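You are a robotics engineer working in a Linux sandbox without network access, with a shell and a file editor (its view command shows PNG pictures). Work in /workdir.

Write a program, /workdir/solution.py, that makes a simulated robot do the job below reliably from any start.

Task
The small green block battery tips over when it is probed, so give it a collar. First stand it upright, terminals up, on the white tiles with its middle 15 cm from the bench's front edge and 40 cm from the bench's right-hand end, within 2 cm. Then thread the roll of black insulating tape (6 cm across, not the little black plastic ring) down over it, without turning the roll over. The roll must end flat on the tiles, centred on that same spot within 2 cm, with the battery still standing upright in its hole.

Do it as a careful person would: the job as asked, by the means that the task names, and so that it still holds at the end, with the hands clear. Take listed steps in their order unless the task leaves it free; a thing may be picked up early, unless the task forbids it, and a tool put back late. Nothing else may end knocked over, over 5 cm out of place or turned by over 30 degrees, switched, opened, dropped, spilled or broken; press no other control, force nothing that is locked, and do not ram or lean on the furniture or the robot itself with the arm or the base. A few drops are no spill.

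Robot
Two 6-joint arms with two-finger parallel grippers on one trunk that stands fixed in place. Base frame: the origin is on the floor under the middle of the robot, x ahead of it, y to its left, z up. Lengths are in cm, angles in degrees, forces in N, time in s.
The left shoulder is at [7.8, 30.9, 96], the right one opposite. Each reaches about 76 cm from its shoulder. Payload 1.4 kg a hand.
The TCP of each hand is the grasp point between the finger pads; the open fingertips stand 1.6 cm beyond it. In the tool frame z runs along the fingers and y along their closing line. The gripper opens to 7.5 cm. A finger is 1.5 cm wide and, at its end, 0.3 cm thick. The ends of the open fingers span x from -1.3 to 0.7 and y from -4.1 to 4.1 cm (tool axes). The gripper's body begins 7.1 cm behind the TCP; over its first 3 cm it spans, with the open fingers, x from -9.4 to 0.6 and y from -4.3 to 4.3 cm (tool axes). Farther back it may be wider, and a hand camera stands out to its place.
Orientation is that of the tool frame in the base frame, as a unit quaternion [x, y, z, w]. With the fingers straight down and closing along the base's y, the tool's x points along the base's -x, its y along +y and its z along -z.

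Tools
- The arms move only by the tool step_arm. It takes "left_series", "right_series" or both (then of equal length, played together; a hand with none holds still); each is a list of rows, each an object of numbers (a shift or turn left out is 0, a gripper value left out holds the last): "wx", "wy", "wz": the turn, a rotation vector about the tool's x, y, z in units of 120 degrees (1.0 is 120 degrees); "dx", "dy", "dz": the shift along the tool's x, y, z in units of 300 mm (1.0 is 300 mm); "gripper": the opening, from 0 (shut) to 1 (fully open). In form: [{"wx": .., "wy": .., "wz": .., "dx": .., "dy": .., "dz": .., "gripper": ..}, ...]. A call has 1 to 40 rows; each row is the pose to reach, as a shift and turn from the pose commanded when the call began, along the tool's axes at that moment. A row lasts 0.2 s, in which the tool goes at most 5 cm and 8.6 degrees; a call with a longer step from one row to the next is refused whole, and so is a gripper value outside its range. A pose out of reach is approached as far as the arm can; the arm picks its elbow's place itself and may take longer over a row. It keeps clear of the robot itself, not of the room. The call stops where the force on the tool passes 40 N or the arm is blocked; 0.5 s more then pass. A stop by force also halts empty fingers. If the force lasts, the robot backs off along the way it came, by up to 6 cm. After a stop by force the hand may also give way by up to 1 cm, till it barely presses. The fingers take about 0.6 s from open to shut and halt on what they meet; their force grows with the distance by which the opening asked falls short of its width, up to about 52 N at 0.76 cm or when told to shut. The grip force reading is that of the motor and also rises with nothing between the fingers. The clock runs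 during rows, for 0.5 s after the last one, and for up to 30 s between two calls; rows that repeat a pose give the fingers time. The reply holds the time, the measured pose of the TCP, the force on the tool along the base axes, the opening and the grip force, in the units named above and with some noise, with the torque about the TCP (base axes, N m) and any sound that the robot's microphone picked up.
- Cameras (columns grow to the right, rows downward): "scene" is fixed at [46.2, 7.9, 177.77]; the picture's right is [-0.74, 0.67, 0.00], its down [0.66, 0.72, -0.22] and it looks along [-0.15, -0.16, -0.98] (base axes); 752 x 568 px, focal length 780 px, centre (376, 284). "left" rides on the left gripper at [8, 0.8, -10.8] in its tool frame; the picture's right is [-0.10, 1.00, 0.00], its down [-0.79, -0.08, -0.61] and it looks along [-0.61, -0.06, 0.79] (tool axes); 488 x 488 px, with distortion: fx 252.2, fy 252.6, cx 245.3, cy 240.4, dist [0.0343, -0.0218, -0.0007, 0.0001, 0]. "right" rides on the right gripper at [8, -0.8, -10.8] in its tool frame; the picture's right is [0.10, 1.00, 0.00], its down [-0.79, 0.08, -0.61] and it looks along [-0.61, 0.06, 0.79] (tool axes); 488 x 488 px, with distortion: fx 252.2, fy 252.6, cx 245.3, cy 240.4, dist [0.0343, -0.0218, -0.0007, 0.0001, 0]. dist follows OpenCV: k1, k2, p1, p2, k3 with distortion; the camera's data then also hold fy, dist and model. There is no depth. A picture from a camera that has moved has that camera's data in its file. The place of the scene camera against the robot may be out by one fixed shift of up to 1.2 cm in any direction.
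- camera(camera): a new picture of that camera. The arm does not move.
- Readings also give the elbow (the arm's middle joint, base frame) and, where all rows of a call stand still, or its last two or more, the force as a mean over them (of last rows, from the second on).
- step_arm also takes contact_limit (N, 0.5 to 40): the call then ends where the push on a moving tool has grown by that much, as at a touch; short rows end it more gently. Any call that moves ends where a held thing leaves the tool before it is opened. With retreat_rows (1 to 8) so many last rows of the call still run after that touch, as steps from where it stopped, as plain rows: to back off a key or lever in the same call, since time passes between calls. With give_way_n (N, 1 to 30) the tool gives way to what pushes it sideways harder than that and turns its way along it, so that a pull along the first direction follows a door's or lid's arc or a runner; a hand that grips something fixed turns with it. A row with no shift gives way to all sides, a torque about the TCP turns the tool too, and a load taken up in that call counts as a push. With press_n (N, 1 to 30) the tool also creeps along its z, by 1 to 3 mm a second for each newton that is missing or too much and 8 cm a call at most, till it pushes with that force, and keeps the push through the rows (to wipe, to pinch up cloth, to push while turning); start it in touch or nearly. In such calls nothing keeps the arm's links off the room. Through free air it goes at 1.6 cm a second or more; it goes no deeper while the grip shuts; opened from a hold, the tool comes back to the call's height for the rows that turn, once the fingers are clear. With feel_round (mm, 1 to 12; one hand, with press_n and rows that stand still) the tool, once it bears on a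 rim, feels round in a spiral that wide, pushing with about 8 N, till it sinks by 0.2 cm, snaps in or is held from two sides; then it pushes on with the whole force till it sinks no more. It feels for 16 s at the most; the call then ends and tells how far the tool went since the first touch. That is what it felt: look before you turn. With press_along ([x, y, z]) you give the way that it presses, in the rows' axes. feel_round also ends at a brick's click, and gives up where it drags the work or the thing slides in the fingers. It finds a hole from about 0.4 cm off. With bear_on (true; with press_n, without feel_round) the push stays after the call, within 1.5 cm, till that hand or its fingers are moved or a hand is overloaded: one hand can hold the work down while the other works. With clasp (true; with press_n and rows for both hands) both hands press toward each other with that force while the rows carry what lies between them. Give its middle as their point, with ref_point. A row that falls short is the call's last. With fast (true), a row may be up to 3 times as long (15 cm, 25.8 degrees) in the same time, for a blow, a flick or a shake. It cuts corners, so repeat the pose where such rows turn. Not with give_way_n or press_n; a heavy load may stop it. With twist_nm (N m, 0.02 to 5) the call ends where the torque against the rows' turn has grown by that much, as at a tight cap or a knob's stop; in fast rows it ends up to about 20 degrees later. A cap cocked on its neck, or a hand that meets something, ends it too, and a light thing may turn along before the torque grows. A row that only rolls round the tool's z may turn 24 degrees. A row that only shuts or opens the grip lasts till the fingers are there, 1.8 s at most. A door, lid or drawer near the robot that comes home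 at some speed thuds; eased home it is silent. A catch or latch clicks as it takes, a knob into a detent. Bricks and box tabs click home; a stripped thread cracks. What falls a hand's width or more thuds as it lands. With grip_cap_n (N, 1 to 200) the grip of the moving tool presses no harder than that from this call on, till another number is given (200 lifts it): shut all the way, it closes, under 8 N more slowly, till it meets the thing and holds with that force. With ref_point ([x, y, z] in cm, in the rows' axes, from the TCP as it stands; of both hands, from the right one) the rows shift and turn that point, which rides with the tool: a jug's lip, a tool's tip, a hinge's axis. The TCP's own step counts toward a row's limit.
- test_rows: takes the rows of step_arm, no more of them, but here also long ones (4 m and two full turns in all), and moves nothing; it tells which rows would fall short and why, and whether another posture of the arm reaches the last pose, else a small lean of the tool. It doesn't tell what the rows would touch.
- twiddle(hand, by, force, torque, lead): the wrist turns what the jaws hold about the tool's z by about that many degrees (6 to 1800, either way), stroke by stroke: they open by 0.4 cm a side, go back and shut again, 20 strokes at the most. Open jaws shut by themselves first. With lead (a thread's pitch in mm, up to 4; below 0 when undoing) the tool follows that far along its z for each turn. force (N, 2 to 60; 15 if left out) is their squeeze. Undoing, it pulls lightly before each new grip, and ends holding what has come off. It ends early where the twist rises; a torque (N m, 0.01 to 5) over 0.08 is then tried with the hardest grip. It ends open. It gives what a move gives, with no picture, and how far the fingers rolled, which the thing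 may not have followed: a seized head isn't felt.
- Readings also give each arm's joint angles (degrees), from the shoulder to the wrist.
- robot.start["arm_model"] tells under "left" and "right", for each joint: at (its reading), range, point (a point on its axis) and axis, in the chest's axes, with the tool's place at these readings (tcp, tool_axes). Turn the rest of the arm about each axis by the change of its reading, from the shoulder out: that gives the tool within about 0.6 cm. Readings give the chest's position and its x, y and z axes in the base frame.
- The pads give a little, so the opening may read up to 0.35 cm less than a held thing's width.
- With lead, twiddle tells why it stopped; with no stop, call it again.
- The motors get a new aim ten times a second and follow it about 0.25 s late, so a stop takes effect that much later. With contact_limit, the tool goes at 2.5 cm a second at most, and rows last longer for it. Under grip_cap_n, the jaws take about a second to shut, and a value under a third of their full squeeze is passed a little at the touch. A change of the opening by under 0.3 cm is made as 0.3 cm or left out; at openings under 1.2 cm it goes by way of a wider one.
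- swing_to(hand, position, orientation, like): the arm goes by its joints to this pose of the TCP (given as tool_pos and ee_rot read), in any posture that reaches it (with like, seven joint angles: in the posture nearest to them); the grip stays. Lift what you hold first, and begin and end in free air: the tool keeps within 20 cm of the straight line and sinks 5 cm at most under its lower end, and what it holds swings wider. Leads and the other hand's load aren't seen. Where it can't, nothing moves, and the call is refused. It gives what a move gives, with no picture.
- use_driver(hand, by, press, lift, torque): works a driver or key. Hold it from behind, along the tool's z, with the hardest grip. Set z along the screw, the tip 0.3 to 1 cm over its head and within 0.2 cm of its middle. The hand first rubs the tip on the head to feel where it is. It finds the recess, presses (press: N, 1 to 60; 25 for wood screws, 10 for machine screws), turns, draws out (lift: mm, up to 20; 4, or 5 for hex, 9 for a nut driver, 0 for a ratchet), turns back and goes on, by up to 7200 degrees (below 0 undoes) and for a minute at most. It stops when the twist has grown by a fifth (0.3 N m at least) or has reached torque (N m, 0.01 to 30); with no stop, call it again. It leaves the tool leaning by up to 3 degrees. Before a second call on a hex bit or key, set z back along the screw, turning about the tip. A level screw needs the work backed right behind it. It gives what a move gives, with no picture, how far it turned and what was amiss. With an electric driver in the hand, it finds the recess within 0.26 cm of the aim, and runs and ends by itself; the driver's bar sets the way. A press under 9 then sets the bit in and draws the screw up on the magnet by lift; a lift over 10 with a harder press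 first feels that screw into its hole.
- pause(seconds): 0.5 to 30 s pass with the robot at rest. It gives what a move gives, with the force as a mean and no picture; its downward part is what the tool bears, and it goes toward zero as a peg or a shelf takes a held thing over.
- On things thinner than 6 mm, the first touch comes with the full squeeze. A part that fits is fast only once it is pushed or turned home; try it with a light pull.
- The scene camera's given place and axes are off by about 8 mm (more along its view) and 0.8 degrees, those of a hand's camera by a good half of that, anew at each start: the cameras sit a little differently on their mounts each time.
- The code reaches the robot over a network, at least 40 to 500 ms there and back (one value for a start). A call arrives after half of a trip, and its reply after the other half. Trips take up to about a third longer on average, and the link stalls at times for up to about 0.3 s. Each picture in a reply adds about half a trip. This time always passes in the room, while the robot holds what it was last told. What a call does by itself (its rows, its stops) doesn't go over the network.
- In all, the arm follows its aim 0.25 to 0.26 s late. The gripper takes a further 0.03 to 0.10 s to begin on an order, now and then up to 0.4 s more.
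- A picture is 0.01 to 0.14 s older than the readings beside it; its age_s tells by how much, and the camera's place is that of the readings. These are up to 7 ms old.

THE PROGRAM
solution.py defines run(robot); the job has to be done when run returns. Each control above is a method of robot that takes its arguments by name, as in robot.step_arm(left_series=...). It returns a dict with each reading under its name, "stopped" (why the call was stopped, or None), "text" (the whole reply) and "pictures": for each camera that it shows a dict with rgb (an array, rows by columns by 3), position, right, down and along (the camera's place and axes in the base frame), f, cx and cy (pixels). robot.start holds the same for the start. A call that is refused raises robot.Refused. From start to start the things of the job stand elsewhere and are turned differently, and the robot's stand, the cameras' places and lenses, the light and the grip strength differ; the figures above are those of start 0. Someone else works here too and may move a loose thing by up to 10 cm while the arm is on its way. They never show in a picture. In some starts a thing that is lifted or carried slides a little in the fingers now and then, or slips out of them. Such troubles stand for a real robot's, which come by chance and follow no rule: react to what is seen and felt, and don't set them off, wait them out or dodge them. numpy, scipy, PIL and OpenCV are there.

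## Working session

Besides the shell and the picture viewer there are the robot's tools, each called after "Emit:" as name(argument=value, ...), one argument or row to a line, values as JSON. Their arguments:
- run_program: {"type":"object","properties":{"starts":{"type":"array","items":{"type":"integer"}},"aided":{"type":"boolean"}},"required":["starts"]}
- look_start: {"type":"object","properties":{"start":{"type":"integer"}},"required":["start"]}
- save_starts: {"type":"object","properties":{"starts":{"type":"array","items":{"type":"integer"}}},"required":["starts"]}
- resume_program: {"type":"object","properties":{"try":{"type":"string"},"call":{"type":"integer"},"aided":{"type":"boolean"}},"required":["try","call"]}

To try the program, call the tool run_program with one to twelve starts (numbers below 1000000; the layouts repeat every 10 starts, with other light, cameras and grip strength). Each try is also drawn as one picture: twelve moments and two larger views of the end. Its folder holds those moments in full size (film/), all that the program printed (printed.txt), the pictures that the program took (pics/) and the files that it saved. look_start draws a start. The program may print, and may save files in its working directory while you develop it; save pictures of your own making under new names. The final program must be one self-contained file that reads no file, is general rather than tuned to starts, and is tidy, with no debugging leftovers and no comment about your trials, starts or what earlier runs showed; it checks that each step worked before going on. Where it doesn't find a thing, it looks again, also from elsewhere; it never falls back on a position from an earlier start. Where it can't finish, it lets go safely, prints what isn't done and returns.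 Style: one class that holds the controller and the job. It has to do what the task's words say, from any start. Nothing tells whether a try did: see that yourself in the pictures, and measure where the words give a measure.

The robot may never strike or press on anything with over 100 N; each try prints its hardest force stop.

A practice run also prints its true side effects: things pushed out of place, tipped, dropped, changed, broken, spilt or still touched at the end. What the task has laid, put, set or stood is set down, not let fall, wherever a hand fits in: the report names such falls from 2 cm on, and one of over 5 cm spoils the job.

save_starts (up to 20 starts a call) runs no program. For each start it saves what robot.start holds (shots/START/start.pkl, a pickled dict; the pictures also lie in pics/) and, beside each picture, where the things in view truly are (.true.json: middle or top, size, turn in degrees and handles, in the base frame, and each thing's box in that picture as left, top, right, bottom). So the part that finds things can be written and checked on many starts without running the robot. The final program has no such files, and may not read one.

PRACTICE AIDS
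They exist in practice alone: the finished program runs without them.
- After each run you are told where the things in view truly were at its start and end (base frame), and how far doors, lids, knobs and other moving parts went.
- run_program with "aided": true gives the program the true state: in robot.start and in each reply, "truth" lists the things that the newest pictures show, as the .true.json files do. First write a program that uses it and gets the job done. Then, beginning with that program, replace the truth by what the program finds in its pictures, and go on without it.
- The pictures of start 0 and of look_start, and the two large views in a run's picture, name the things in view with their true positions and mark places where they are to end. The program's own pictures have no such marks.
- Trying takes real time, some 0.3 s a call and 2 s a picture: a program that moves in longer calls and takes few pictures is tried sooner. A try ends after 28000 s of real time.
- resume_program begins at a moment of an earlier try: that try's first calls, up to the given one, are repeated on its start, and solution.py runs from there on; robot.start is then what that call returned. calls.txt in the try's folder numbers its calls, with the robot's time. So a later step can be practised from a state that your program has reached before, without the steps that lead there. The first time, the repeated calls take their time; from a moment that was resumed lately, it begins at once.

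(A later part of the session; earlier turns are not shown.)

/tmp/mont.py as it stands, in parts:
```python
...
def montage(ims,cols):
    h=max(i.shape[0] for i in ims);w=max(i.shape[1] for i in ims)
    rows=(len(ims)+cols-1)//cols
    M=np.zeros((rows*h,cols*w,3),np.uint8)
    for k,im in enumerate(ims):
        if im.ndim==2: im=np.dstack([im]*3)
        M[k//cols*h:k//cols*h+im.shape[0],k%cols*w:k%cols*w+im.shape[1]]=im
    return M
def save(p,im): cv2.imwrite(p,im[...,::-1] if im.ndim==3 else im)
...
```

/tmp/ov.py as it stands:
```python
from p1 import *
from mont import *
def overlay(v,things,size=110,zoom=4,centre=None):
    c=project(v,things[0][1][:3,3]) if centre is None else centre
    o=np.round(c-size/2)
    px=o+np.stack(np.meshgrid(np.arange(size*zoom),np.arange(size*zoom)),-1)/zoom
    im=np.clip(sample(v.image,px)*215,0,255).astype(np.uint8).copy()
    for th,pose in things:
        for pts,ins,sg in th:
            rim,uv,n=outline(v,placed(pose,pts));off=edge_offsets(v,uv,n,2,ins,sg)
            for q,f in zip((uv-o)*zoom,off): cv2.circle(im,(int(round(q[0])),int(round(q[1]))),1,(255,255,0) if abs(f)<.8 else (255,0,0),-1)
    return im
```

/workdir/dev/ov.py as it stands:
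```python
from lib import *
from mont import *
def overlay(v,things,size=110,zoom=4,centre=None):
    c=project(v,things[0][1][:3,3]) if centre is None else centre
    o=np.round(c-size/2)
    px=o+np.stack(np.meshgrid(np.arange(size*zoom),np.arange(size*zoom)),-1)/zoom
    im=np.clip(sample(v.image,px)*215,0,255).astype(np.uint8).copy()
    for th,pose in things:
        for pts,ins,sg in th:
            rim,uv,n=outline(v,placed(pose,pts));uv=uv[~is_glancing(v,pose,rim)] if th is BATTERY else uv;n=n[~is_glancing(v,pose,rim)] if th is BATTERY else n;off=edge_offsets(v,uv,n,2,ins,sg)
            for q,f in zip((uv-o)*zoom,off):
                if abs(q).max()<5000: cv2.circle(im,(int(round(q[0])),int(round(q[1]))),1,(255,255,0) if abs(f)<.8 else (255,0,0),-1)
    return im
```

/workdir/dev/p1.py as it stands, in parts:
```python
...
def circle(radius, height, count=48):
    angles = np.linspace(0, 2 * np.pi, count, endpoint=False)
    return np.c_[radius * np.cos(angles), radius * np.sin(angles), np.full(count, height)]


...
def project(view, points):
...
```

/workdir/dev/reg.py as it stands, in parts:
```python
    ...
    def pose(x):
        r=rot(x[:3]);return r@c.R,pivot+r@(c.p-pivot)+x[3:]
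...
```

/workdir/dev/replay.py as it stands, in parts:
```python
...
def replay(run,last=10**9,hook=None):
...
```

Emit:
run_program(
  starts=[210,211,212,213,214,215,216,217,218,219],
)

```text
start 210: the program ran to its end; ended at 140 s after 73 calls; force stops 0; side effects: none; picture: runs/009_start210/film.png
truly, at the start (base frame, cm): green block battery middle [45.4, 1.9, 82.0], turned 59.0 degrees; tiled bench top [83.8, 35.5, 79.6], turned -90.0 degrees; insulating tape middle [43.2, -19.6, 80.5], turned -95.0 degrees; black plastic ring middle [56.6, 7.4, 80.0], turned -90.0 degrees
truly, at the end (base frame, cm): green block battery middle [54.9, 0.9, 82.0], turned 60.0 degrees; tiled bench top [83.8, 35.5, 79.6], turned -90.0 degrees; insulating tape middle [55.0, 0.8, 80.5], turned -79.0 degrees
truly, parts that move: multimeter range dial turns from -120 (shut) to 80 (open) degrees: 0 at the start, 0 to 0 on the way, 0 at the end; multimeter zero knob turns from -90 (shut) to 90 (open) degrees: -60 at the start, -60 to -60 on the way, -60 at the end
Setback: the roll of tape is no longer as it was.
Done: the battery stands on its spot, with the roll flat around it.

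start 211: the program ran to its end; ended at 147 s after 71 calls; force stops 0; side effects: none; picture: runs/009_start211/film.png
truly, at the start (base frame, cm): green block battery middle [43.3, 22.8, 82.0], turned -79.0 degrees; tiled bench top [78.8, 30.5, 79.6], turned -90.0 degrees; insulating tape middle [56.6, 4.9, 80.5], turned 99.0 degrees; black plastic ring middle [51.6, 29.6, 80.0], turned -90.0 degrees; black test probe middle [63.3, 5.1, 80.2], turned 91.0 degrees
truly, at the end (base frame, cm): green block battery middle [49.8, -4.1, 82.0], turned -90.0 degrees; tiled bench top [78.8, 30.5, 79.6], turned -90.0 degrees; insulating tape middle [49.8, -4.2, 80.5], turned 94.0 degrees; black plastic ring middle [51.6, 29.6, 80.0], turned -90.0 degrees; black test lead middle [63.8, -25.8, 79.9]; blue test lead middle [66.5, -26.3, 79.9]
truly, parts that move: multimeter range dial turns from -120 (shut) to 80 (open) degrees: 0 at the start, 0 to 0 on the way, 0 at the end
Setback: the roll of tape is no longer as it was.
Done: the battery stands on its spot, with the roll flat around it.

start 212: the program ran to its end; ended at 128 s after 56 calls; force stops 0; side effects: none; picture: runs/009_start212/film.png
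truly, at the start (base frame, cm): green block battery middle [40.5, 6.6, 82.0], turned -177.0 degrees; insulating tape middle [34.3, -8.2, 80.5], turned -59.0 degrees; black plastic ring middle [40.4, 12.0, 80.0], turned -90.0 degrees; black test lead middle [58.8, -30.8, 79.9]; black test probe middle [58.3, 0.1, 80.2], turned 91.0 degrees; soldering iron cord middle [62.3, 45.3, 80.5]; blue test lead middle [61.5, -31.3, 79.9]; red test probe middle [61.9, -1.4, 80.2], turned 87.0 degrees
truly, at the end (base frame, cm): green block battery middle [44.7, -9.3, 82.0], turned 179.0 degrees; tiled bench top [73.8, 25.5, 79.6], turned -90.0 degrees; insulating tape middle [44.7, -9.3, 80.5], turned -59.0 degrees; black plastic ring middle [40.4, 12.0, 80.0], turned -90.0 degrees; black test lead middle [58.8, -30.8, 79.9]; blue test lead middle [61.5, -31.3, 79.9]; soldering iron cord middle [62.3, 45.3, 80.5]; blue rag middle [67.9, 43.0, 81.0], its own corners [[71.0, 49.2, 79.7], [79.5, 37.4, 81.7], [69.2, 40.5, 83.4], [57.6, 53.6, 80.0]], 27% lying open
truly, parts that move: multimeter range dial turns from -120 (shut) to 80 (open) degrees: 0 at the start, 0 to 0 on the way, 0 at the end; multimeter zero knob turns from -90 (shut) to 90 (open) degrees: -60 at the start, -60 to -60 on the way, -60 at the end
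Done: the battery stands on its spot, with the roll flat around it.

start 213: the program ran to its end; ended at 142 s after 76 calls; force stops 0; side effects: none; picture: runs/009_start213/film.png
truly, at the start (base frame, cm): green block battery middle [42.6, 25.2, 82.0], turned -49.0 degrees; insulating tape middle [53.0, -13.5, 80.5], turned 96.0 degrees; black plastic ring middle [49.8, 22.0, 80.0], turned -90.0 degrees
truly, at the end (base frame, cm): green block battery middle [54.8, 0.9, 82.0], turned -45.0 degrees; tiled bench top [83.8, 35.5, 79.6], turned -90.0 degrees; insulating tape middle [54.7, 0.8, 80.5], turned 95.0 degrees; black plastic ring middle [49.8, 22.0, 80.0], turned -90.0 degrees
truly, parts that move: multimeter range dial turns from -120 (shut) to 80 (open) degrees: 0 at the start, 0 to 0 on the way, 0 at the end; multimeter zero knob turns from -90 (shut) to 90 (open) degrees: -60 at the start, -60 to -60 on the way, -60 at the end; desoldering pump plunger slides from 0 (shut) to 85 (open) mm: -0 at the start, -0 to -0 on the way, -0 at the end
Setback: the roll of tape is no longer as it was.
Done: the battery stands on its spot, with the roll flat around it.

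start 214: the program ran to its end; ended at 139 s after 74 calls; force stops 0; side effects: none; picture: runs/009_start214/film.png
truly, at the start (base frame, cm): green block battery middle [51.9, 15.5, 82.0], turned -53.0 degrees; tiled bench top [83.8, 25.5, 79.6], turned -90.0 degrees; insulating tape middle [46.6, -4.1, 80.5], turned -75.0 degrees; black plastic ring middle [56.6, 22.6, 80.0], turned -90.0 degrees
truly, at the end (base frame, cm): green block battery middle [54.6, -9.2, 82.0], turned -60.0 degrees; tiled bench top [83.8, 25.5, 79.6], turned -90.0 degrees; insulating tape middle [54.6, -9.4, 80.5], turned -75.0 degrees; black plastic ring middle [56.6, 22.6, 80.0], turned -90.0 degrees
truly, parts that move: multimeter range dial turns from -120 (shut) to 80 (open) degrees: 0 at the start, 0 to 0 on the way, 0 at the end
Done: the battery stands on its spot, with the roll flat around it.

start 215: the program ran to its end; ended at 146 s after 67 calls; force stops 0; side effects: none; picture: runs/009_start215/film.png
truly, at the start (base frame, cm): green block battery middle [51.4, 10.5, 82.0], turned -84.0 degrees; insulating tape middle [45.2, 6.8, 80.5], turned 72.0 degrees; black plastic ring middle [51.6, 30.3, 80.0], turned -90.0 degrees; black test probe middle [63.3, 0.1, 80.2], turned 91.0 degrees
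truly, at the end (base frame, cm): green block battery middle [49.7, -9.0, 82.0], turned -105.0 degrees; tiled bench top [78.8, 25.5, 79.6], turned -90.0 degrees; insulating tape middle [49.8, -9.1, 80.5], turned 72.0 degrees; black plastic ring middle [51.6, 30.3, 80.0], turned -90.0 degrees; black test lead middle [63.8, -30.8, 79.9]; blue test lead middle [66.5, -31.3, 79.9]; soldering iron cord middle [67.3, 45.3, 80.5]
truly, parts that move: multimeter range dial turns from -120 (shut) to 80 (open) degrees: 0 at the start, 0 to 0 on the way, 0 at the end; multimeter zero knob turns from -90 (shut) to 90 (open) degrees: -60 at the start, -60 to -60 on the way, -60 at the end
Done: the battery stands on its spot, with the roll flat around it.

start 216: the program ran to its end; ended at 138 s after 61 calls; force stops 0; side effects: none; picture: runs/009_start216/film.png
truly, at the start (base frame, cm): green block battery middle [45.4, 27.3, 82.0], turned -85.0 degrees; insulating tape middle [41.7, 9.0, 80.5], turned 104.0 degrees; black plastic ring middle [51.6, 31.7, 80.0], turned -90.0 degrees; black test probe middle [63.3, 5.1, 80.2], turned 91.0 degrees
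truly, at the end (base frame, cm): green block battery middle [49.8, -4.1, 82.0], turned -105.0 degrees; tiled bench top [78.8, 30.5, 79.6], turned -90.0 degrees; insulating tape middle [49.7, -4.1, 80.5], turned 105.0 degrees; black plastic ring middle [51.6, 31.7, 80.0], turned -90.0 degrees; black test lead middle [63.8, -25.8, 79.9]; blue test lead middle [66.5, -26.3, 79.9]
truly, parts that move: multimeter range dial turns from -120 (shut) to 80 (open) degrees: 0 at the start, 0 to 0 on the way, 0 at the end; multimeter zero knob turns from -90 (shut) to 90 (open) degrees: -60 at the start, -60 to -60 on the way, -60 at the end
Done: the battery stands on its spot, with the roll flat around it.

start 217: the program ran to its end; ended at 99 s after 66 calls; force stops 0; side effects: none; picture: runs/009_start217/film.png
truly, at the start (base frame, cm): green block battery middle [56.0, 4.5, 82.0], turned 17.0 degrees; insulating tape middle [54.6, -11.6, 80.5], turned 153.0 degrees; black plastic ring middle [51.6, 16.0, 80.0], turned -90.0 degrees; black test probe middle [63.3, 10.1, 80.2], turned 91.0 degrees; red test probe middle [66.9, 8.6, 80.2], turned 87.0 degrees; black test lead middle [63.8, -20.8, 79.9]; blue test lead middle [66.5, -21.3, 79.9]
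truly, at the end (base frame, cm): green block battery middle [49.8, 0.9, 82.0], turned 30.0 degrees; insulating tape middle [46.2, -9.1, 80.5], turned 154.0 degrees; black plastic ring middle [51.6, 16.0, 80.0], turned -90.0 degrees; black test lead middle [63.8, -20.8, 79.9]
truly, parts that move: multimeter range dial turns from -120 (shut) to 80 (open) degrees: 0 at the start, 0 to 0 on the way, 0 at the end; multimeter zero knob turns from -90 (shut) to 90 (open) degrees: -60 at the start, -60 to -60 on the way, -60 at the end; desoldering pump plunger slides from 0 (shut) to 85 (open) mm: -0 at the start, -0 to -0 on the way, -0 at the end; red long-nose pliers handle turns from 0 (shut) to 18 (open) degrees: 18 at the start, 18 to 18 on the way, 18 at the end
Setback: the roll of tape is no longer as it was.
Setback: there is no safe way to take hold of the things as they lie.
Setback: there is no safe way to take hold of the things as they lie.
Setback: there is no safe way to take hold of the things as they lie.
Setback: there is no safe way to take hold of the things as they lie.
Setback: there is no safe way to take hold of the things as they lie.
Setback: there is no safe way to take hold of the things as they lie.
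Setback: there is no safe way to take hold of the things as they lie.
Setback: there is no safe way to take hold of the things as they lie.
Setback: there is no safe way to take hold of the things as they lie.
Setback: there is no safe way to take hold of the things as they lie.
Setback: there is no safe way to take hold of the things as they lie.
Setback: there is no safe way to take hold of the things as they lie.
Setback: there is no safe way to take hold of the things as they lie.
Setback: there is no safe way to take hold of the things as they lie.
Not done: the battery is not known to stand on its spot, and it has no collar.

start 218: the program ran to its end; ended at 112 s after 62 calls; force stops 0; side effects: none; picture: runs/009_start218/film.png
truly, at the start (base frame, cm): green block battery middle [32.9, 2.8, 82.0], turned -7.0 degrees; tiled bench top [73.8, 30.5, 79.6], turned -90.0 degrees; insulating tape middle [39.6, -11.1, 80.5], turned 120.0 degrees; black plastic ring middle [51.4, 17.0, 80.0], turned -90.0 degrees; black test lead middle [58.8, -25.8, 79.9]; black test probe middle [58.3, 5.1, 80.2], turned 91.0 degrees; blue test lead middle [61.5, -26.3, 79.9]; red test probe middle [61.9, 3.6, 80.2], turned 87.0 degrees
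truly, at the end (base frame, cm): green block battery middle [44.8, -4.1, 82.0], turned -15.0 degrees; tiled bench top [73.8, 30.5, 79.6], turned -90.0 degrees; insulating tape middle [44.9, -4.1, 80.5], turned 120.0 degrees; black plastic ring middle [51.4, 17.0, 80.0], turned -90.0 degrees; black test lead middle [58.8, -25.8, 79.9]; blue test lead middle [61.5, -26.3, 79.9]; soldering iron cord middle [62.3, 50.3, 80.5]
truly, parts that move: multimeter range dial turns from -120 (shut) to 80 (open) degrees: 0 at the start, 0 to 0 on the way, 0 at the end; multimeter zero knob turns from -90 (shut) to 90 (open) degrees: -60 at the start, -60 to -60 on the way, -60 at the end
Done: the battery stands on its spot, with the roll flat around it.

start 219: the program ran to its end; ended at 182 s after 84 calls; force stops 0; side effects: none; picture: runs/009_start219/film.png
truly, at the start (base frame, cm): green block battery middle [45.2, 32.5, 82.0], turned 127.0 degrees; insulating tape middle [44.2, 9.0, 80.5], turned 102.0 degrees; black plastic ring middle [51.6, 36.5, 80.0], turned -90.0 degrees; black test probe middle [63.3, 10.1, 80.2], turned 91.0 degrees
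truly, at the end (base frame, cm): green block battery middle [49.8, 0.9, 82.0], turned 135.0 degrees; insulating tape middle [49.7, 0.8, 80.5], turned 72.0 degrees; black test lead middle [63.8, -20.8, 79.9]
truly, parts that move: multimeter range dial turns from -120 (shut) to 80 (open) degrees: 0 at the start, 0 to 0 on the way, 0 at the end; multimeter zero knob turns from -90 (shut) to 90 (open) degrees: -60 at the start, -60 to -60 on the way, -60 at the end
Done: the battery stands on its spot, with the roll flat around it.
```

```bash
cd /workdir/dev; cut -c1-130 ../runs/009_start217/trace.txt | sed -n 10,26p; cat > t27.py <<'E'
from replay import *
run,last=sys.argv[1],int(sys.argv[2]);V=[]
j,L=replay(run,last,lambda j,i,h,v:V.append((i,v)))
ims=[]
for i,v in V[-3:]:
    im=np.clip(v.image*215,0,255).astype(np.uint8).copy()
    for q in project(v,j.cells[j.clutter])[::3]:
        if abs(q).max()<1000: cv2.circle(im,(int(q[0]),int(q[1])),1,(255,0,0),-1)
    cv2.putText(im,str(i),(5,25),0,.8,(255,0,255),2);ims.append(im)
m=np.dstack([255-j.clutter*255]*3).astype(np.uint8)
for t,c in ((j.battery,(0,200,0)),(j.roll,(0,0,255))):
    p=t.pose[:3,3] if t.pose is not None else t.last
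    g=(p[:2]-j.bench.corner-.5)*4;cv2.circle(m,(int(g[0]),int(g[1])),12 if t is j.roll else 6,c,1)
ims.append(cv2.resize(m[::-1,::-1].transpose(1,0,2),None,fx=1.36,fy=1.36,interpolation=0))
save('m_a.png',montage(ims,4))
E
python3 t27.py 009_start217 38
```

```text
[20] carry miss [-0.04  0.1   1.32]
[21] look l n4 d0.26/0.6 B held [0.17 0.19 3.48] t1.1 in[ 0.06 -0.    0.95] R [  4.8  -12.54   0.95] t0 y-0
[22] settle miss [-0.03  0.01  0.  ] 0.5
[23] look l n4 d0.01/0.1 B held [-0.04 -0.    2.98] t0.4 in[ 0.05 -0.    0.95] R [  4.8  -12.54   0.95] t0 y-0
[25] look l n4 d0.18/0.1 B held [-0.05 -0.06  2.26] t0.1 in[ 0.05 -0.01  1.  ] R [  4.8  -12.54   0.95] t0 y-0
[29] look l n3 d0.19/0.2 B [-0.03 -0.02  2.26] t0 y30 R [  4.82 -12.52   0.96] t0 y0
[32] look r n4 d0.35/0.7 B [-0.01 -0.02  2.26] t0 y30 R [  4.86 -12.5    0.95] t0 y-0
[34] settle miss [-0.04 -0.   -0.03] 0.2
[35] look r n3 d0.35/0.3 B [0.02 0.   2.27] t0 y30 R None
[35] pick right roll of tape h30 l28 gap 7.51
[39] look r n3 d0.06/0.0 B [-0.01 -0.    2.25] t0 y30 R [ -3.58 -10.     0.95] t0 y-0
[42] look l n5 d0.41/0.7 B [-0.03  0.    2.27] t0 y30 R [ -3.61 -10.02   0.95] t0 y0
[44] look l n5 d0.22/0.3 B [-0.03 -0.02  2.27] t0 y30 R [ -3.62 -10.03   0.96] t0 y0
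[46] look l n5 d0.06/0.1 B [-0.02 -0.01  2.27] t0 y30 R [ -3.61 -10.01   0.95] t0 y0
[48] look l n5 d0.00/0.0 B [-0.02 -0.    2.27] t0 y30 R [ -3.61 -10.02   0.95] t0 y0
[50] look l n5 d0.01/0.0 B [-0.02 -0.01  2.27] t0 y30 R [ -3.61 -10.02   0.96] t0 y0
[52] look l n5 d0.02/0.0 B [-0.02 -0.01  2.27] t0 y30 R [ -3.61 -10.02   0.95] t0 y0
Setback: the roll of tape is no longer as it was.
Setback: there is no safe way to take hold of the things as they lie.
```

View /workdir/dev/m_a.png

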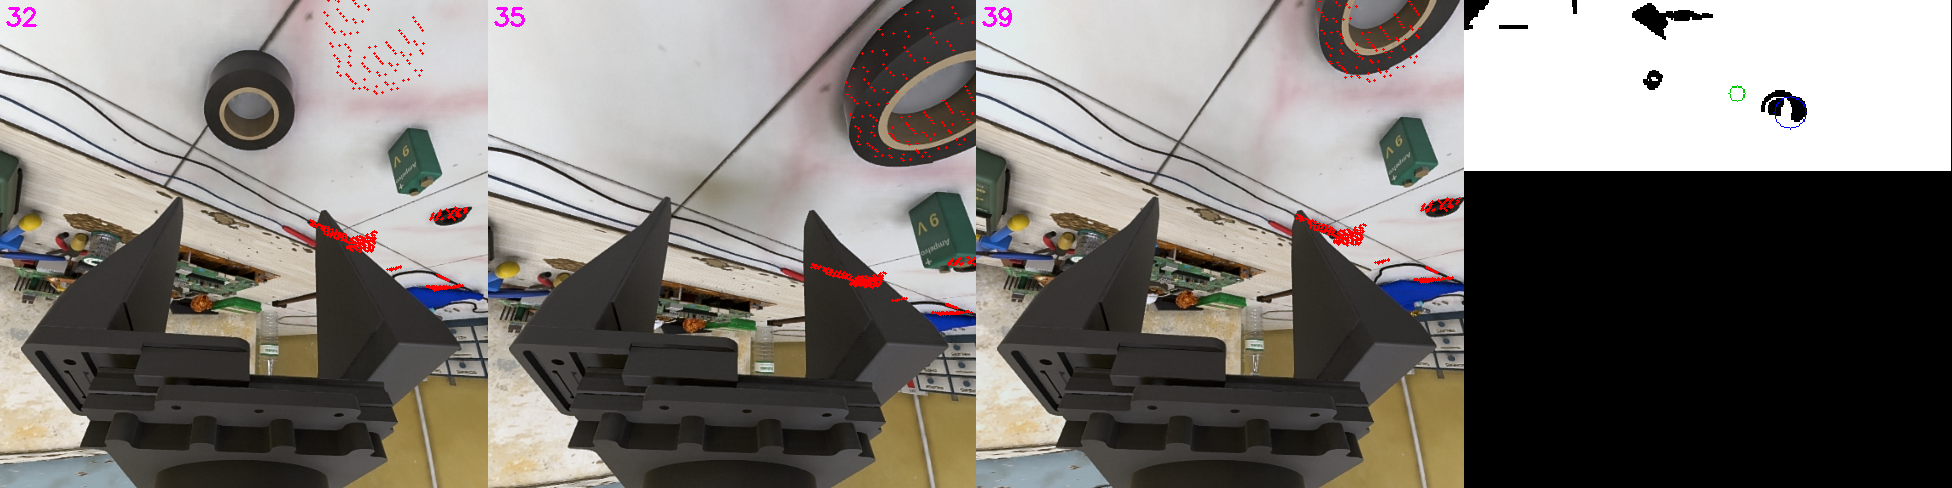

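```bash
cd /workdir/dev; wc -l p1.py p1b.py p1c.py p2.py; cat p2.py
```

```text
  431 p1.py
  133 p1b.py
  134 p1c.py
  631 p2.py
 1329 total


# ---------------------------------------------------------------- the job

class CollarJob:
    """Looks, does the next step that is due and looks again, until the battery has its collar.

    A step that doesn't go as planned raises RuntimeError; the hand then lets go
    safely, and the job goes on from what the cameras show.
    """

    def __init__(self, robot):
        self.robot = robot
        self.setbacks = (RuntimeError, robot.Refused)
        self.hands = {name: make_hand(robot.start, name) for name in HANDS}
        self.battery = SimpleNamespace(name="battery", parts=BATTERY, pose=None, last=None, evidence=0.0)
        self.roll = SimpleNamespace(name="roll of tape", parts=ROLL, pose=None, last=None)
        self.bench = self.spot = self.cells = self.clutter = None
        self.first_views = [self.photograph(self.hands[name], robot.start["pictures"][name]) for name in HANDS]

    def run(self):
        for _ in range(MOST_STEPS):
            try:
                self.let_go()
                if self.spot is None:
                    self.find_bench()
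                self.find_things()
                if self.is_collared():
                    break
                self.next_step()
            except self.setbacks as setback:
                print(f"Setback: {setback}.")
        try:
            self.let_go()
            for hand in self.hands.values():
                self.park(hand)
        except self.setbacks as setback:
            print(f"Not done: the hands are not back at rest, as {setback}.")
        if self.is_collared():
            print("Done: the battery stands on its spot, with the roll flat around it.")
        elif self.is_on_spot():
            print("Not done: the battery stands on its spot, but the roll is not around it.")
        else:
            print("Not done: the battery is not known to stand on its spot, and it has no collar.")

    # ------------------------------------------------------------ the state of the job

    def other(self, thing):
        return self.roll if thing is self.battery else self.battery

    def height(self, thing, pose):
        """How far above the bench a thing's lowest point is in this pose."""
        return placed(pose, solid(thing))[:, 2].min() - self.bench.height

    def tip_height(self, pose):
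        return placed(pose, FINGER_END)[:, 2].min() - self.bench.height

    def is_resting(self, thing):
        return (thing.pose is not None and tilt(thing.pose[:3, :3] @ upper_axis(thing.pose)) < 4
                and self.height(thing, thing.pose) < 0.3)

    def is_on_spot(self):
        battery = self.battery
        return self.is_resting(battery) and battery.pose[2, 2] > 0.9 and apart(battery.pose[:3, 3], self.spot) < 1.4

    def is_collared(self):
        return (self.is_on_spot() and self.is_resting(self.roll) and apart(self.roll.pose[:3, 3], self.spot) < 1.6
                and apart(self.roll.pose[:3, 3], self.battery.pose[:3, 3]) < 0.8)

    # ------------------------------------------------------------ the steps

    def next_step(self):
        """Make the most direct move for which there is a safe plan; the others only make one possible."""
        battery, roll = self.battery, self.roll
        roll_aside = (roll, UP, self.free_place(roll), False)
        if self.is_on_spot():
            moves = [(roll, UP, battery.pose[:3, 3], True), roll_aside]
        else:
            moves = [(battery, up, self.free_place(battery), False) for up in (UP, upper_axis(battery.pose))]
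            moves.append(roll_aside)
            if battery.pose[2, 2] > 0.7:
                moves.insert(0, (battery, UP, self.roomy_spot(), False))
            if apart(roll.pose[:3, 3], self.spot) < 6.5 or apart(roll.pose[:3, 3], battery.pose[:3, 3]) < 3:
                moves.insert(0, roll_aside)
        for thing, up, place, threading in moves:
            plan = self.plan(thing, up, place, threading)
            if plan:
                self.pick(plan.hand, thing, plan.grip)
                if threading:
                    self.thread(plan.hand)
                else:
                    self.put(plan.hand, up, place)
                return
        for thing in (battery, roll):
            self.forget(thing)
        raise RuntimeError("there is no safe way to take hold of the things as they lie")

    def pick(self, hand, thing, grip):
        """Come down round the thing, shut the fingers and lift it a little."""
        self.make_way(hand)
        planned = thing.pose
        self.swing(hand, shifted(grip, UP * (HOVER_HEIGHT - self.tip_height(grip))))
        over = posts_of(thing)[0, 2] - self.bench.height + 0.8 - self.tip_height(grip)
        for height in (over, 0, 0):
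            self.look(hand)
            if thing.pose is None or np.any(abs(difference(planned, thing.pose)) > spread(12, 1.2)):
                raise RuntimeError(f"the {thing.name} is no longer as it was")
            if height == over:
                self.set_gap(hand, self.opening(thing, np.linalg.inv(grip) @ planned))
            goal = thing.pose @ np.linalg.inv(planned) @ grip
            self.settle(hand, shifted(goal, UP * height), 0.3 if height else 0.15, 0.4 if height else 0.15)
        load = np.linalg.inv(hand.pose) @ thing.pose
        load[1, 3] = 0
        self.set_gap(hand, 0, grip_cap_n=GRIP_FORCE)
        self.forget(thing)
        if abs(hand.gap - np.ptp(placed(load, solid(thing))[:, 1]) + 0.15) > 0.55:
            raise RuntimeError(f"the fingers did not close on the {thing.name} as they should")
        hand.held, hand.load = thing, load
        self.glide(hand, [shifted(hand.pose, UP * CARRY_HEIGHT)], 0.5)
        self.look(hand)

    def put(self, hand, up, place):
        """Carry what the hand holds to a place and set it down with this one of its axes up."""
        placing = self.best_placing(hand, up, place)

        def goal_at(height):
            pose = self.placing_pose(hand.held, hand.load, up, place, placing.heading, placing.slant)
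            return shifted(pose, UP * height)

        self.carry(hand, goal_at(0))
        self.look(hand)
        self.settle(hand, goal_at(0.7), 0.25, 0.3)
        self.look(hand)
        self.glide(hand, [goal_at(-0.12)], 0.5)
        self.release(hand)

    def thread(self, hand):
        """Bring the roll over the battery, and lower it by stages, centring it anew at each."""
        def battery_foot():
            if not self.is_on_spot():
                raise RuntimeError("the battery no longer stands on its spot")
            return placed(self.battery.pose, -BATTERY_HALF * UP)

        def goal_at(height):
            return shifted(self.placing_pose(self.roll, hand.load, UP, battery_foot(), heading, 0), UP * height)

        def centre_at(height, tolerance):
            for _ in range(4):
                self.settle(hand, goal_at(height), 0.7 * tolerance, 0.2, pace=0.3)
                self.look(hand)
                miss = difference(hand.pose, goal_at(height))
                if np.hypot(*miss[3:5]) < tolerance and abs(miss[5]) < 0.3:
                    return

        heading = self.best_placing(hand, UP, battery_foot(), threading=True).heading
        top = 2 * BATTERY_HALF[2]
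        self.carry(hand, goal_at(top + 1.3))
        self.look(hand)
        centre_at(top + 1.2, 0.25)
        for _ in range(4):
            centre_at(top + 0.4, 0.09)
            self.glide(hand, [goal_at(top - 0.8)], 0.3)
            self.look(hand)
            if self.height(self.roll, hand.pose @ hand.load) < top - 0.4:
                break
        else:
            raise RuntimeError("the roll does not go over the battery")
        for height in (top - 2.0, 1.2):
            centre_at(height, 0.17)
        self.glide(hand, [goal_at(-0.12)], 0.3)
        self.release(hand)

    def release(self, hand):
        """Make sure that the load is down, open the fingers, rise and look at the result."""
        thing = hand.held
        for _ in range(3):
            self.look(hand)
            height = min(self.height(thing, hand.pose @ hand.load), self.tip_height(hand.pose))
            if height < 0.15:
                break
            self.glide(hand, [shifted(hand.pose, -UP * (height + 0.12))], 0.3)
        thing.pose = rested(thing, hand.pose @ hand.load, self.bench.height)
        hand.held = None
        self.set_gap(hand, hand.gap + 0.5, self.opening(thing, hand.load))
        self.rise(hand)
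        self.look(hand, must_see=thing)

    def let_go(self):
        """Set down whatever a hand still holds, and bring low hands up."""
        for hand in self.hands.values():
            if hand.held:
                try:
                    self.put(hand, upper_axis(hand.pose @ hand.load), self.free_place(hand.held, hand.pose[:3, 3]))
                except self.setbacks as setback:
                    print(f"Setback: {setback}.")
            if hand.held:
                self.release(hand)
            if self.spot is not None and self.tip_height(hand.pose) < HOVER_HEIGHT - 2:
                self.set_gap(hand, min(hand.gap + 0.5, FULL_OPENING), min(hand.gap + 2, FULL_OPENING))
                self.rise(hand)
                self.look(hand)

    # ------------------------------------------------------------ planning

    def posts(self, thing=None):
        """The clutter on the bench, and this thing, as posts (x, y, top, radius)."""
        cells = self.cells[::2, ::2][self.clutter[::2, ::2]]
        posts = np.c_[cells[:, :2], np.full((len(cells), 2), [self.bench.height + 1.2, 0.3])]
        if thing and thing.pose is not None:
            return np.vstack([posts, posts_of(thing)])
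        if thing is self.battery and thing.last is not None:    # it may have fallen any way
            return np.vstack([posts, [*thing.last[:2], self.bench.height + 4.9, 5.0]])
        return posts

    def roomy_spot(self):
        """The spot, or a place within its tolerance if something lies where the roll is to go."""
        posts = self.posts()
        places = self.spot + np.vstack([np.zeros(3), circle(0.5, 0, 8), circle(1.0, 0, 12)])
        return max(places, key=lambda place: min(room_at(place, posts), ROLL_RADIUS + 0.8)
                   - 0.2 * apart(place, self.spot))

    def free_place(self, thing, near=None):
        """A clear place to set a thing down: near a given one, or else where both hands reach well."""
        posts = self.posts(self.other(thing))
        near = np.array([self.bench.corner[0] + 6, 0]) if near is None else near
        places = [np.array([self.bench.corner[0] + x, y, self.bench.height])
                  for x in range(6, 22, 2) for y in range(-24, 25, 2)]
        keep_off = 10 if thing is self.roll else 0
        return min(places, key=lambda place: apart(place, near) - 8 * min(room_at(place, posts), 6.5)
                   - 8 * min(apart(place, self.spot), keep_off))

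    def opening(self, thing, load):
        return min(np.ptp(placed(load, solid(thing))[:, 1]) + 2.6, FULL_OPENING)

    def grips(self, thing):
        """Poses of the tool round the thing, with their heading."""
        level = rested(thing, thing.pose, self.bench.height)
        centre, tips, leans = level[:3, 3], 0.4, (5, 12, 20, 28, 36, 44)
        if thing is self.roll:
            headings = range(-135, 136, 15)
        elif level[2, 2] > 0.7:
            headings, tips = bearing(level[:3, 0]) + np.array([0, 90, 180, 270]), 1.6
        else:
            headings, leans = bearing(level[:3, 2]) + np.array([0, 180]), (-38, -30, 5, 20, 36, 44, 50)
            centre = placed(level, 0.6 * UP)
        for heading, lean in itertools.product(headings, leans):
            pose = tool_pose(np.zeros(3), heading, lean)
            pose = shifted(pose, np.r_[(centre - placed(pose, PAD))[:2], tips - self.tip_height(pose)])
            yield thing.pose @ np.linalg.inv(level) @ pose, (heading + 180) % 360 - 180

    def placing_pose(self, thing, load, up, place, heading, slant):
        """The tool's pose that has its load on the bench at this place, with this one of its axes up."""
        axis = load[:3, :3] @ up
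        side = np.eye(3)[1] - axis[1] * axis
        side /= np.linalg.norm(side)
        pose = make_pose(yawed(heading) @ turn([0, np.radians(slant), 0]) @ [np.cross(side, axis), side, axis], 0)
        height = min(self.height(thing, pose @ load), self.tip_height(pose))
        return shifted(pose, np.r_[place[:2] - (pose @ load)[:2, 3], -height])

    def rating(self, hand, pose, gap, posts):
        """How well a hand can take up a pose at the bench and rise from it; None if it can't."""
        balls = hand_balls(gap)
        over_bench = min((placed(pose, balls[:, :3])[:, 2] - balls[:, 3])[balls[:, 2] < -2]) - self.bench.height
        room = min(clearance(pose, balls, posts), over_bench + 0.3)
        if room < 0.2 or self.tip_height(pose) < -0.01:
            return None
        joints, ease = true_inverse(hand, pose)
        if ease < 4:
            return None
        joints, ease_above = true_inverse(hand, shifted(pose, UP * (HOVER_HEIGHT - self.tip_height(pose))), joints)
        if ease_above < 0:
            return None
        lean = 180 - tilt(pose[:3, 2])
        return (min(room, 2) + min(ease, ease_above + 3, 20) / 10 - abs(lean - 20) / 25
                - (np.degrees(joints[4]) - 90) ** 2 / 4000)

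    def placings(self, hand, thing, load, up, place, threading, known):
        """The ways in which a hand can set a load down at a place; `known` keeps their ratings."""
        posts = self.posts(None if threading else self.other(thing))
        slants = (0,) if thing is self.roll else (0, -10, 10)
        for heading, slant in itertools.product(range(-135, 136, 15), slants):
            pose = self.placing_pose(thing, load, up, place, heading, slant)
            key = (hand.name, *pose.round(1).ravel())
            if key not in known:
                known[key] = self.rating(hand, pose, self.opening(thing, load), posts)
            if known[key] is not None and self.height(thing, pose @ load) < 0.5:
                yield SimpleNamespace(heading=heading, slant=slant, rating=known[key] - abs(slant) / 5)

    def best_placing(self, hand, up, place, threading=False):
        heading = bearing(hand.pose[:3, 1] @ yawed(90))
        placings = [placing for placing in self.placings(hand, hand.held, hand.load, up, place, threading, {})
                    if abs(placing.heading - heading) < 165]
        if not placings:
            raise RuntimeError(f"the {hand.held.name} can't be set down there as it is held")
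        return max(placings, key=lambda placing: placing.rating - abs(placing.heading - heading) / 300)

    def plan(self, thing, up, place, threading):
        """The best hand and grip for moving a thing to a place, or None."""
        plans, known = [], {}
        posts = self.posts(self.other(thing))
        for hand, (grip, heading) in itertools.product(self.hands.values(), self.grips(thing)):
< truncated lines 308-358 >
... edge and right-hand end are seen, then find the things."""
        views = list(self.first_views)
        for count, (name, place) in enumerate(LOOKOUTS):
            self.look_out(self.hands[name], place)
            views.insert(0, self.photograph(self.hands[name]))
            if count >= 2 and self.measure_bench(views):
                break
        else:
            raise RuntimeError("the corner of the bench is not to be seen")
        self.spot = np.r_[self.bench.corner + [SPOT_FROM_FRONT, SPOT_FROM_END], self.bench.height]
        x, y = np.meshgrid(np.arange(0.5, 32, 0.25), np.arange(0.5, 90, 0.25))
        self.cells = np.stack([x, y, 0 * x], axis=-1) + np.r_[self.bench.corner, self.bench.height]
        self.clutter = np.zeros(x.shape, bool)
        views = [view for view in views if view.joint_count >= 3]
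        for thing in (self.battery, self.roll):
            self.search(thing, views)
        for view in reversed(views):
            self.map_clutter(view)

    def measure_bench(self, views):
        for hand in self.hands.values():
            mount = true_mount([view for view in views if view.hand is hand], hand.stated_mount)
            if mount is None:
                return False
            hand.mount = mount
        for view in views:
            tool = forward(view.hand.arm, view.joints)[0]
            view.pose = tool @ view.hand.mount
            view.pose = pivoted(view.pose, tool[:3, 3], np.r_[squaring_turn(view), 0, 0, 0])
        self.bench = tile_grid(views)
        for axis in (0, 1, 0, 1):
            for hand in self.hands.values():
                hand.covariance = None
            for view in views:
                self.locate(view)
            edge = bench_edge([view for view in views if view.joint_count >= 3], self.bench, axis)
            if edge is None:
                return False
            self.bench.corner[axis] = edge
        return True

    def find_things(self):
        """Look for a thing whose place is not known: where it last was, then from the lookouts."""
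        for thing in (self.battery, self.roll):
            lookouts = LOOKOUTS if thing.last is None else sorted(
                LOOKOUTS + [(name, thing.last[:2]) for name in HANDS],
                key=lambda lookout: apart(np.array(lookout[1]), thing.last)
                + 0.1 * apart(self.hands[lookout[0]].arm.points[0], thing.last))
            views = []
            for name, place in lookouts:
                if thing.pose is None and self.look_out(self.hands[name], place):
                    views = [self.look(self.hands[name])] + views[:2]
                    if thing.pose is None and len(views) > 1:
                        self.search(thing, views)
            if thing.pose is None:
                raise RuntimeError(f"the {thing.name} is not to be seen")

    def look(self, hand, must_see=None):
        """Take a picture with a hand, and bring up to date all that it shows."""
        view = self.photograph(hand)
        self.locate(view)
        if hand.held:
            self.measure_load(hand, view)
            view.free = without(view, hand.held, hand.pose @ hand.load)
        for thing in (self.battery, self.roll):
            if thing.pose is not None:
                self.watch(thing, view, thing is must_see)
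            if thing.pose is None and thing is not hand.held:
                self.search(thing, [view])
        self.map_clutter(view)
        return view

    def forget(self, thing):
        thing.last, thing.pose = thing.pose[:3, 3], None

    def fit_resting(self, thing, views, guess, swivel):
        doubt = spread([0.3, 0.3, swivel if thing is self.battery else 0.01], [1, 1, 0.04])
        return fit(thing.parts, views, rested(thing, guess, self.bench.height), doubt)

    def watch(self, thing, view, must_see):
        """Refine a thing's pose from a view, or forget it if the view shows that it has gone."""
        if self.is_resting(thing):
            result = self.fit_resting(thing, [view], thing.pose, 3)
        else:
            result = fit(thing.parts, [view], thing.pose, spread(4, 0.4))
        if result.support > 0.4 and result.conflict < 0.1:
            thing.pose = result.pose
            self.note_terminals(thing, [view] if result.support > 0.7 else [])
        elif must_see or all(each.conflict > max(0.2, 0.6 * each.support)
                             for each in (result, fit(thing.parts, [view], thing.pose, spread(1, 1), (2,)))):
            self.forget(thing)

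    def search(self, thing, views):
        """Try the thing's outline, in each way that it can lie, on all patches of its colour."""
        if thing is self.roll:
            attitudes, level, sizes = [np.eye(3)], 2 * ROLL_HALF_HEIGHT, (2.5, 7.5)
        else:
            ways = [np.eye(3), turn([np.pi / 2, 0, 0]), turn([0, np.pi / 2, 0])]
            attitudes = [yawed(yaw) @ way for way in ways for yaw in (0, 45, 90, 135)]
            level, sizes = 1.8, (1.5, 8.5)
        results, tried = [], []
        for view in views:
            sights, angles = colour_patches(view, thing)
            places = on_level(view.pose, sights, self.bench.height + level)
            for sight, angle, place in zip(sights, angles, places):
                size = angle * (place - view.pose[:3, 3]) @ view.pose[:3, 2]
                inside = place[:2] - self.bench.corner
                if (not (sizes[0] < size < sizes[1] and -1 < inside[0] < 33 and -1 < inside[1] < 100)
                        or any(apart(place, other) < 1 for other in tried)):
                    continue
                tried.append(place)
                showing = [other for other in views
                           if other is view or sample(other.free, project(other, place[None, None]))[0, 0] > 0.5]
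                for axes in attitudes:
                    guess = rested(thing, make_pose(axes, place), self.bench.height)
                    if thing is self.battery:
                        guess[:3, 3] = on_level(view.pose, sight[None], guess[2, 3])[0]
                    results.append(self.fit_resting(thing, showing, guess, 20))
        best = max(results, key=lambda result: result.merit, default=None)
        if best and best.merit > 0.45:
            thing.pose, thing.evidence = best.pose, 0.0
            self.note_terminals(thing, best.views)

    def note_terminals(self, thing, views):
        """Keep the battery's z axis pointing to the end at which its terminals are seen."""
        if thing is self.battery:
            thing.evidence += sum(terminal_evidence(view, thing.pose) for view in views)
            if thing.evidence < 0:
                thing.pose, thing.evidence = thing.pose @ np.diag([1.0, -1, -1, 1]), -thing.evidence

    def measure_load(self, hand, view):
        """Find anew how the load sits between the fingers, where it may have slid or turned."""
        parts, camera = hand.held.parts, seen_from(view, hand.mount)
        doubt = spread([1, 2.5, 1], [0.4, 0.1, 0.4])
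        best = fit(parts, [camera], hand.load, doubt, (6, 4, 3, 2, 2))
        if best.support < 0.45 or best.conflict > 0.03:
            for pitch, drop in itertools.product((0, -12, 12, -24, 24), (0, 0.6, 1.2, 1.8, 2.4)):
                slide = np.r_[0, np.radians(pitch), 0, -drop * hand.pose[2, :3]]
                result = fit(parts, [camera], nudged(hand.load, slide), doubt)
                result.merit -= 0.08 + abs(pitch) / 120
                best = max(best, result, key=lambda result: result.merit)
        if best.merit > 0.2:
            hand.load = best.pose

    def map_clutter(self, view):
        """Note where the view shows something other than tiles, battery and roll."""
        for thing in (self.battery, self.roll):
            if thing.pose is not None:
                view = seen_from(view, view.pose, free=without(view, thing, thing.pose))
        pixels = project(view, self.cells)
        offsets = self.cells - view.pose[:3, 3]
        seen = ((sample(view.free, pixels) > 0.99) & (offsets @ view.pose[:3, 2] > 3)
                & (np.linalg.norm(offsets, axis=-1) < -2.2 * offsets[..., 2]))
        dark = (sample(view.image, pixels).min(axis=-1) < 0.38) & seen
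        dark = cv2.morphologyEx(dark.astype(np.uint8), cv2.MORPH_OPEN, np.ones((3, 3), np.uint8)) > 0
        self.clutter = np.where(seen, dark, self.clutter)

    # ------------------------------------------------------------ moving

    def check(self, hand, reply):
        """Take in the reply to a move, and make sure that nothing went amiss in it."""
        for name, each in self.hands.items():
            motors = read_joints(each.arm, reply, name)
            each.joints = np.clip(each.joints, motors - JOINT_PLAY, motors + JOINT_PLAY)
            each.pose, each.gap = true_pose(each, each.joints), reply[f"{name}_finger_gap"]
        if reply["stopped"]:
            hand.aim = read_joints(hand.arm, reply, hand.name)
        if hand.held and hand.gap < 1.1:
            thing, hand.held = hand.held, None
            thing.last = hand.pose[:3, 3]
            raise RuntimeError(f"the {thing.name} has slipped out of the fingers")
        if reply["stopped"]:
            raise RuntimeError(f"the {hand.name} arm was stopped: {reply['stopped']}")

    def set_gap(self, hand, *gaps, **options):
        rows = [{"gripper": float(gap / FULL_OPENING)} for gap in gaps for _ in range(2)]
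        self.check(hand, self.robot.step_arm(**{f"{hand.name}_series": rows}, **options))

    def swing(self, hand, pose):
        """Go to a pose well above the bench, by the joints."""
        joints = np.clip(true_inverse(hand, pose)[0], *(hand.arm.limits + [0.03, -0.03]).T)
        command = forward(hand.arm, joints)[0]
        like = np.zeros(7)
        like[hand.arm.moving] = np.degrees(joints)
        reply = self.robot.swing_to(hand=hand.name, position=command[:3, 3].tolist(), like=like.tolist(),
                                    orientation=Rotation.from_matrix(command[:3, :3]).as_quat().tolist())
        hand.aim, hand.parked = joints, False
        self.check(hand, reply)

    def glide(self, hand, goals, pace):
        """Move along straight lines, by `pace` a row, each joint led by as much as it lags.

        Returns the way that each joint last went (0 up, 1 down, -1 not at all) and by how much it missed.
        """
        poses = in_steps(hand.pose, goals, pace, 3 * pace)
        last_step = difference(poses[-1], ([hand.pose] + poses)[-2])
        poses[-1:] = [nudged(poses[-1], share * last_step) for share in (0.5, 0.2, 0, 0, 0)]
        joints = anchor = hand.joints
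        lead, ways, aims = hand.aim - joints, np.full(6, -1), []
        for pose in poses:
            previous = joints
            joints, margin = true_inverse(hand, pose, joints)
            if margin < -0.8:
                raise RuntimeError(f"the way is out of the {hand.name} arm's reach")
            going = abs(joints - anchor) > np.radians(0.06)
            ways, anchor = np.where(going, joints < anchor, ways), np.where(going, joints, anchor)
            slack = np.where(ways < 0, 0, hand.lag[ways, range(6)] - lead)
            count = int(abs(slack).max() / np.radians(0.4))
            aims += [previous + lead + slack * (step + 1) / count for step in range(count)]
            lead = lead + slack
            aims.append(joints + lead)
        for first in range(0, len(aims), 40):
            origin, rows = np.linalg.inv(forward(hand.arm, hand.aim)[0]), []
            for aim in aims[first:first + 40]:
                step = difference(np.eye(4), origin @ forward(hand.arm, aim)[0])
                rows.append(dict(zip(ROW_KEYS, (step / ROW_UNITS).tolist())))
            reply = self.robot.step_arm(**{f"{hand.name}_series": rows})
            hand.aim = aim
            self.check(hand, reply)
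        return ways, joints - hand.joints

    def settle(self, hand, goal, level, upright, pace=0.8):
        """Glide to a goal until it is met within these tolerances, and learn from the misses how the joints lag."""
        for _ in range(4):
            if np.all(abs(difference(hand.pose, goal)) < spread(1.2, [level, level, upright])):
                return
            ways, misses = self.glide(hand, [goal], pace)
            for joint in np.nonzero(ways >= 0)[0]:
                hand.lag[ways[joint], joint] += 0.5 * np.clip(misses[joint], -0.01, 0.01)

    def carry(self, hand, goal):
        """Take the load to just above a goal, low over the bench and well over what stands in the way."""
        load = placed(hand.load, solid(hand.held))[::3]
        balls = np.vstack([hand_balls(hand.gap), np.c_[load, np.full(len(load), 0.7)]])
        posts = self.posts(self.other(hand.held))
        poses = [hand.pose] + in_steps(hand.pose, [goal], 1.0, 4)
        for index, pose in enumerate(poses):
            pose = shifted(pose, UP * (CARRY_HEIGHT - self.height(hand.held, pose @ hand.load)))
            while clearance(pose, balls, posts) < 1.0:
                pose = shifted(pose, UP * 0.2)
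            poses[index] = pose
        places = np.array([pose[:3, 3] for pose in poses])
        heights = (places[:, 2] - 1.5 * np.linalg.norm(places[:, None, :2] - places[:, :2], axis=2)).max(axis=1)
        heights[-1] = max(heights[-1], goal[2, 3])
        self.glide(hand, [shifted(pose, UP * (height - pose[2, 3])) for pose, height in zip(poses, heights)], 1.6)

    def rise(self, hand):
        """Go straight up, as far as the arm reaches, and open the fingers wide."""
        goal = shifted(hand.pose, UP * (HOVER_HEIGHT - self.tip_height(hand.pose)))
        self.glide(hand, [true_pose(hand, true_inverse(hand, goal, hand.joints)[0])], 1.0)
        self.set_gap(hand, FULL_OPENING)

    def park(self, hand):
        if not hand.parked:
            shoulder = hand.arm.points[0]
            self.swing(hand, tool_pose([shoulder[0] + 22, 1.2 * shoulder[1], 100], 0, 0))
            hand.parked = True

    def make_way(self, hand):
        for other in self.hands.values():
            if other is not hand:
                self.park(other)

    def look_out(self, hand, place):
        """Bring a hand's camera where it sees a place from as high and as steeply as the arm allows."""
        heading = bearing(np.subtract(place, hand.arm.points[0, :2]))
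        for lean, height in itertools.product((0, 10, 20, 30), (100, 97)):
            pose = tool_pose([0, 0, height], heading, lean)
            seen = on_level(pose @ hand.mount, np.array([[0, -0.43, 1]]), height - 19)[0]
            pose = shifted(pose, np.r_[place - seen[:2], 0])
            if inverse(hand.arm, pose)[1] > 3:
                if any(apart(pose[:3, 3], other.pose[:3, 3]) < 28 for other in self.hands.values() if other is not hand):
                    self.make_way(hand)
                self.swing(hand, pose)
                return True
        return False


def run(robot):
    CollarJob(robot).run()
```

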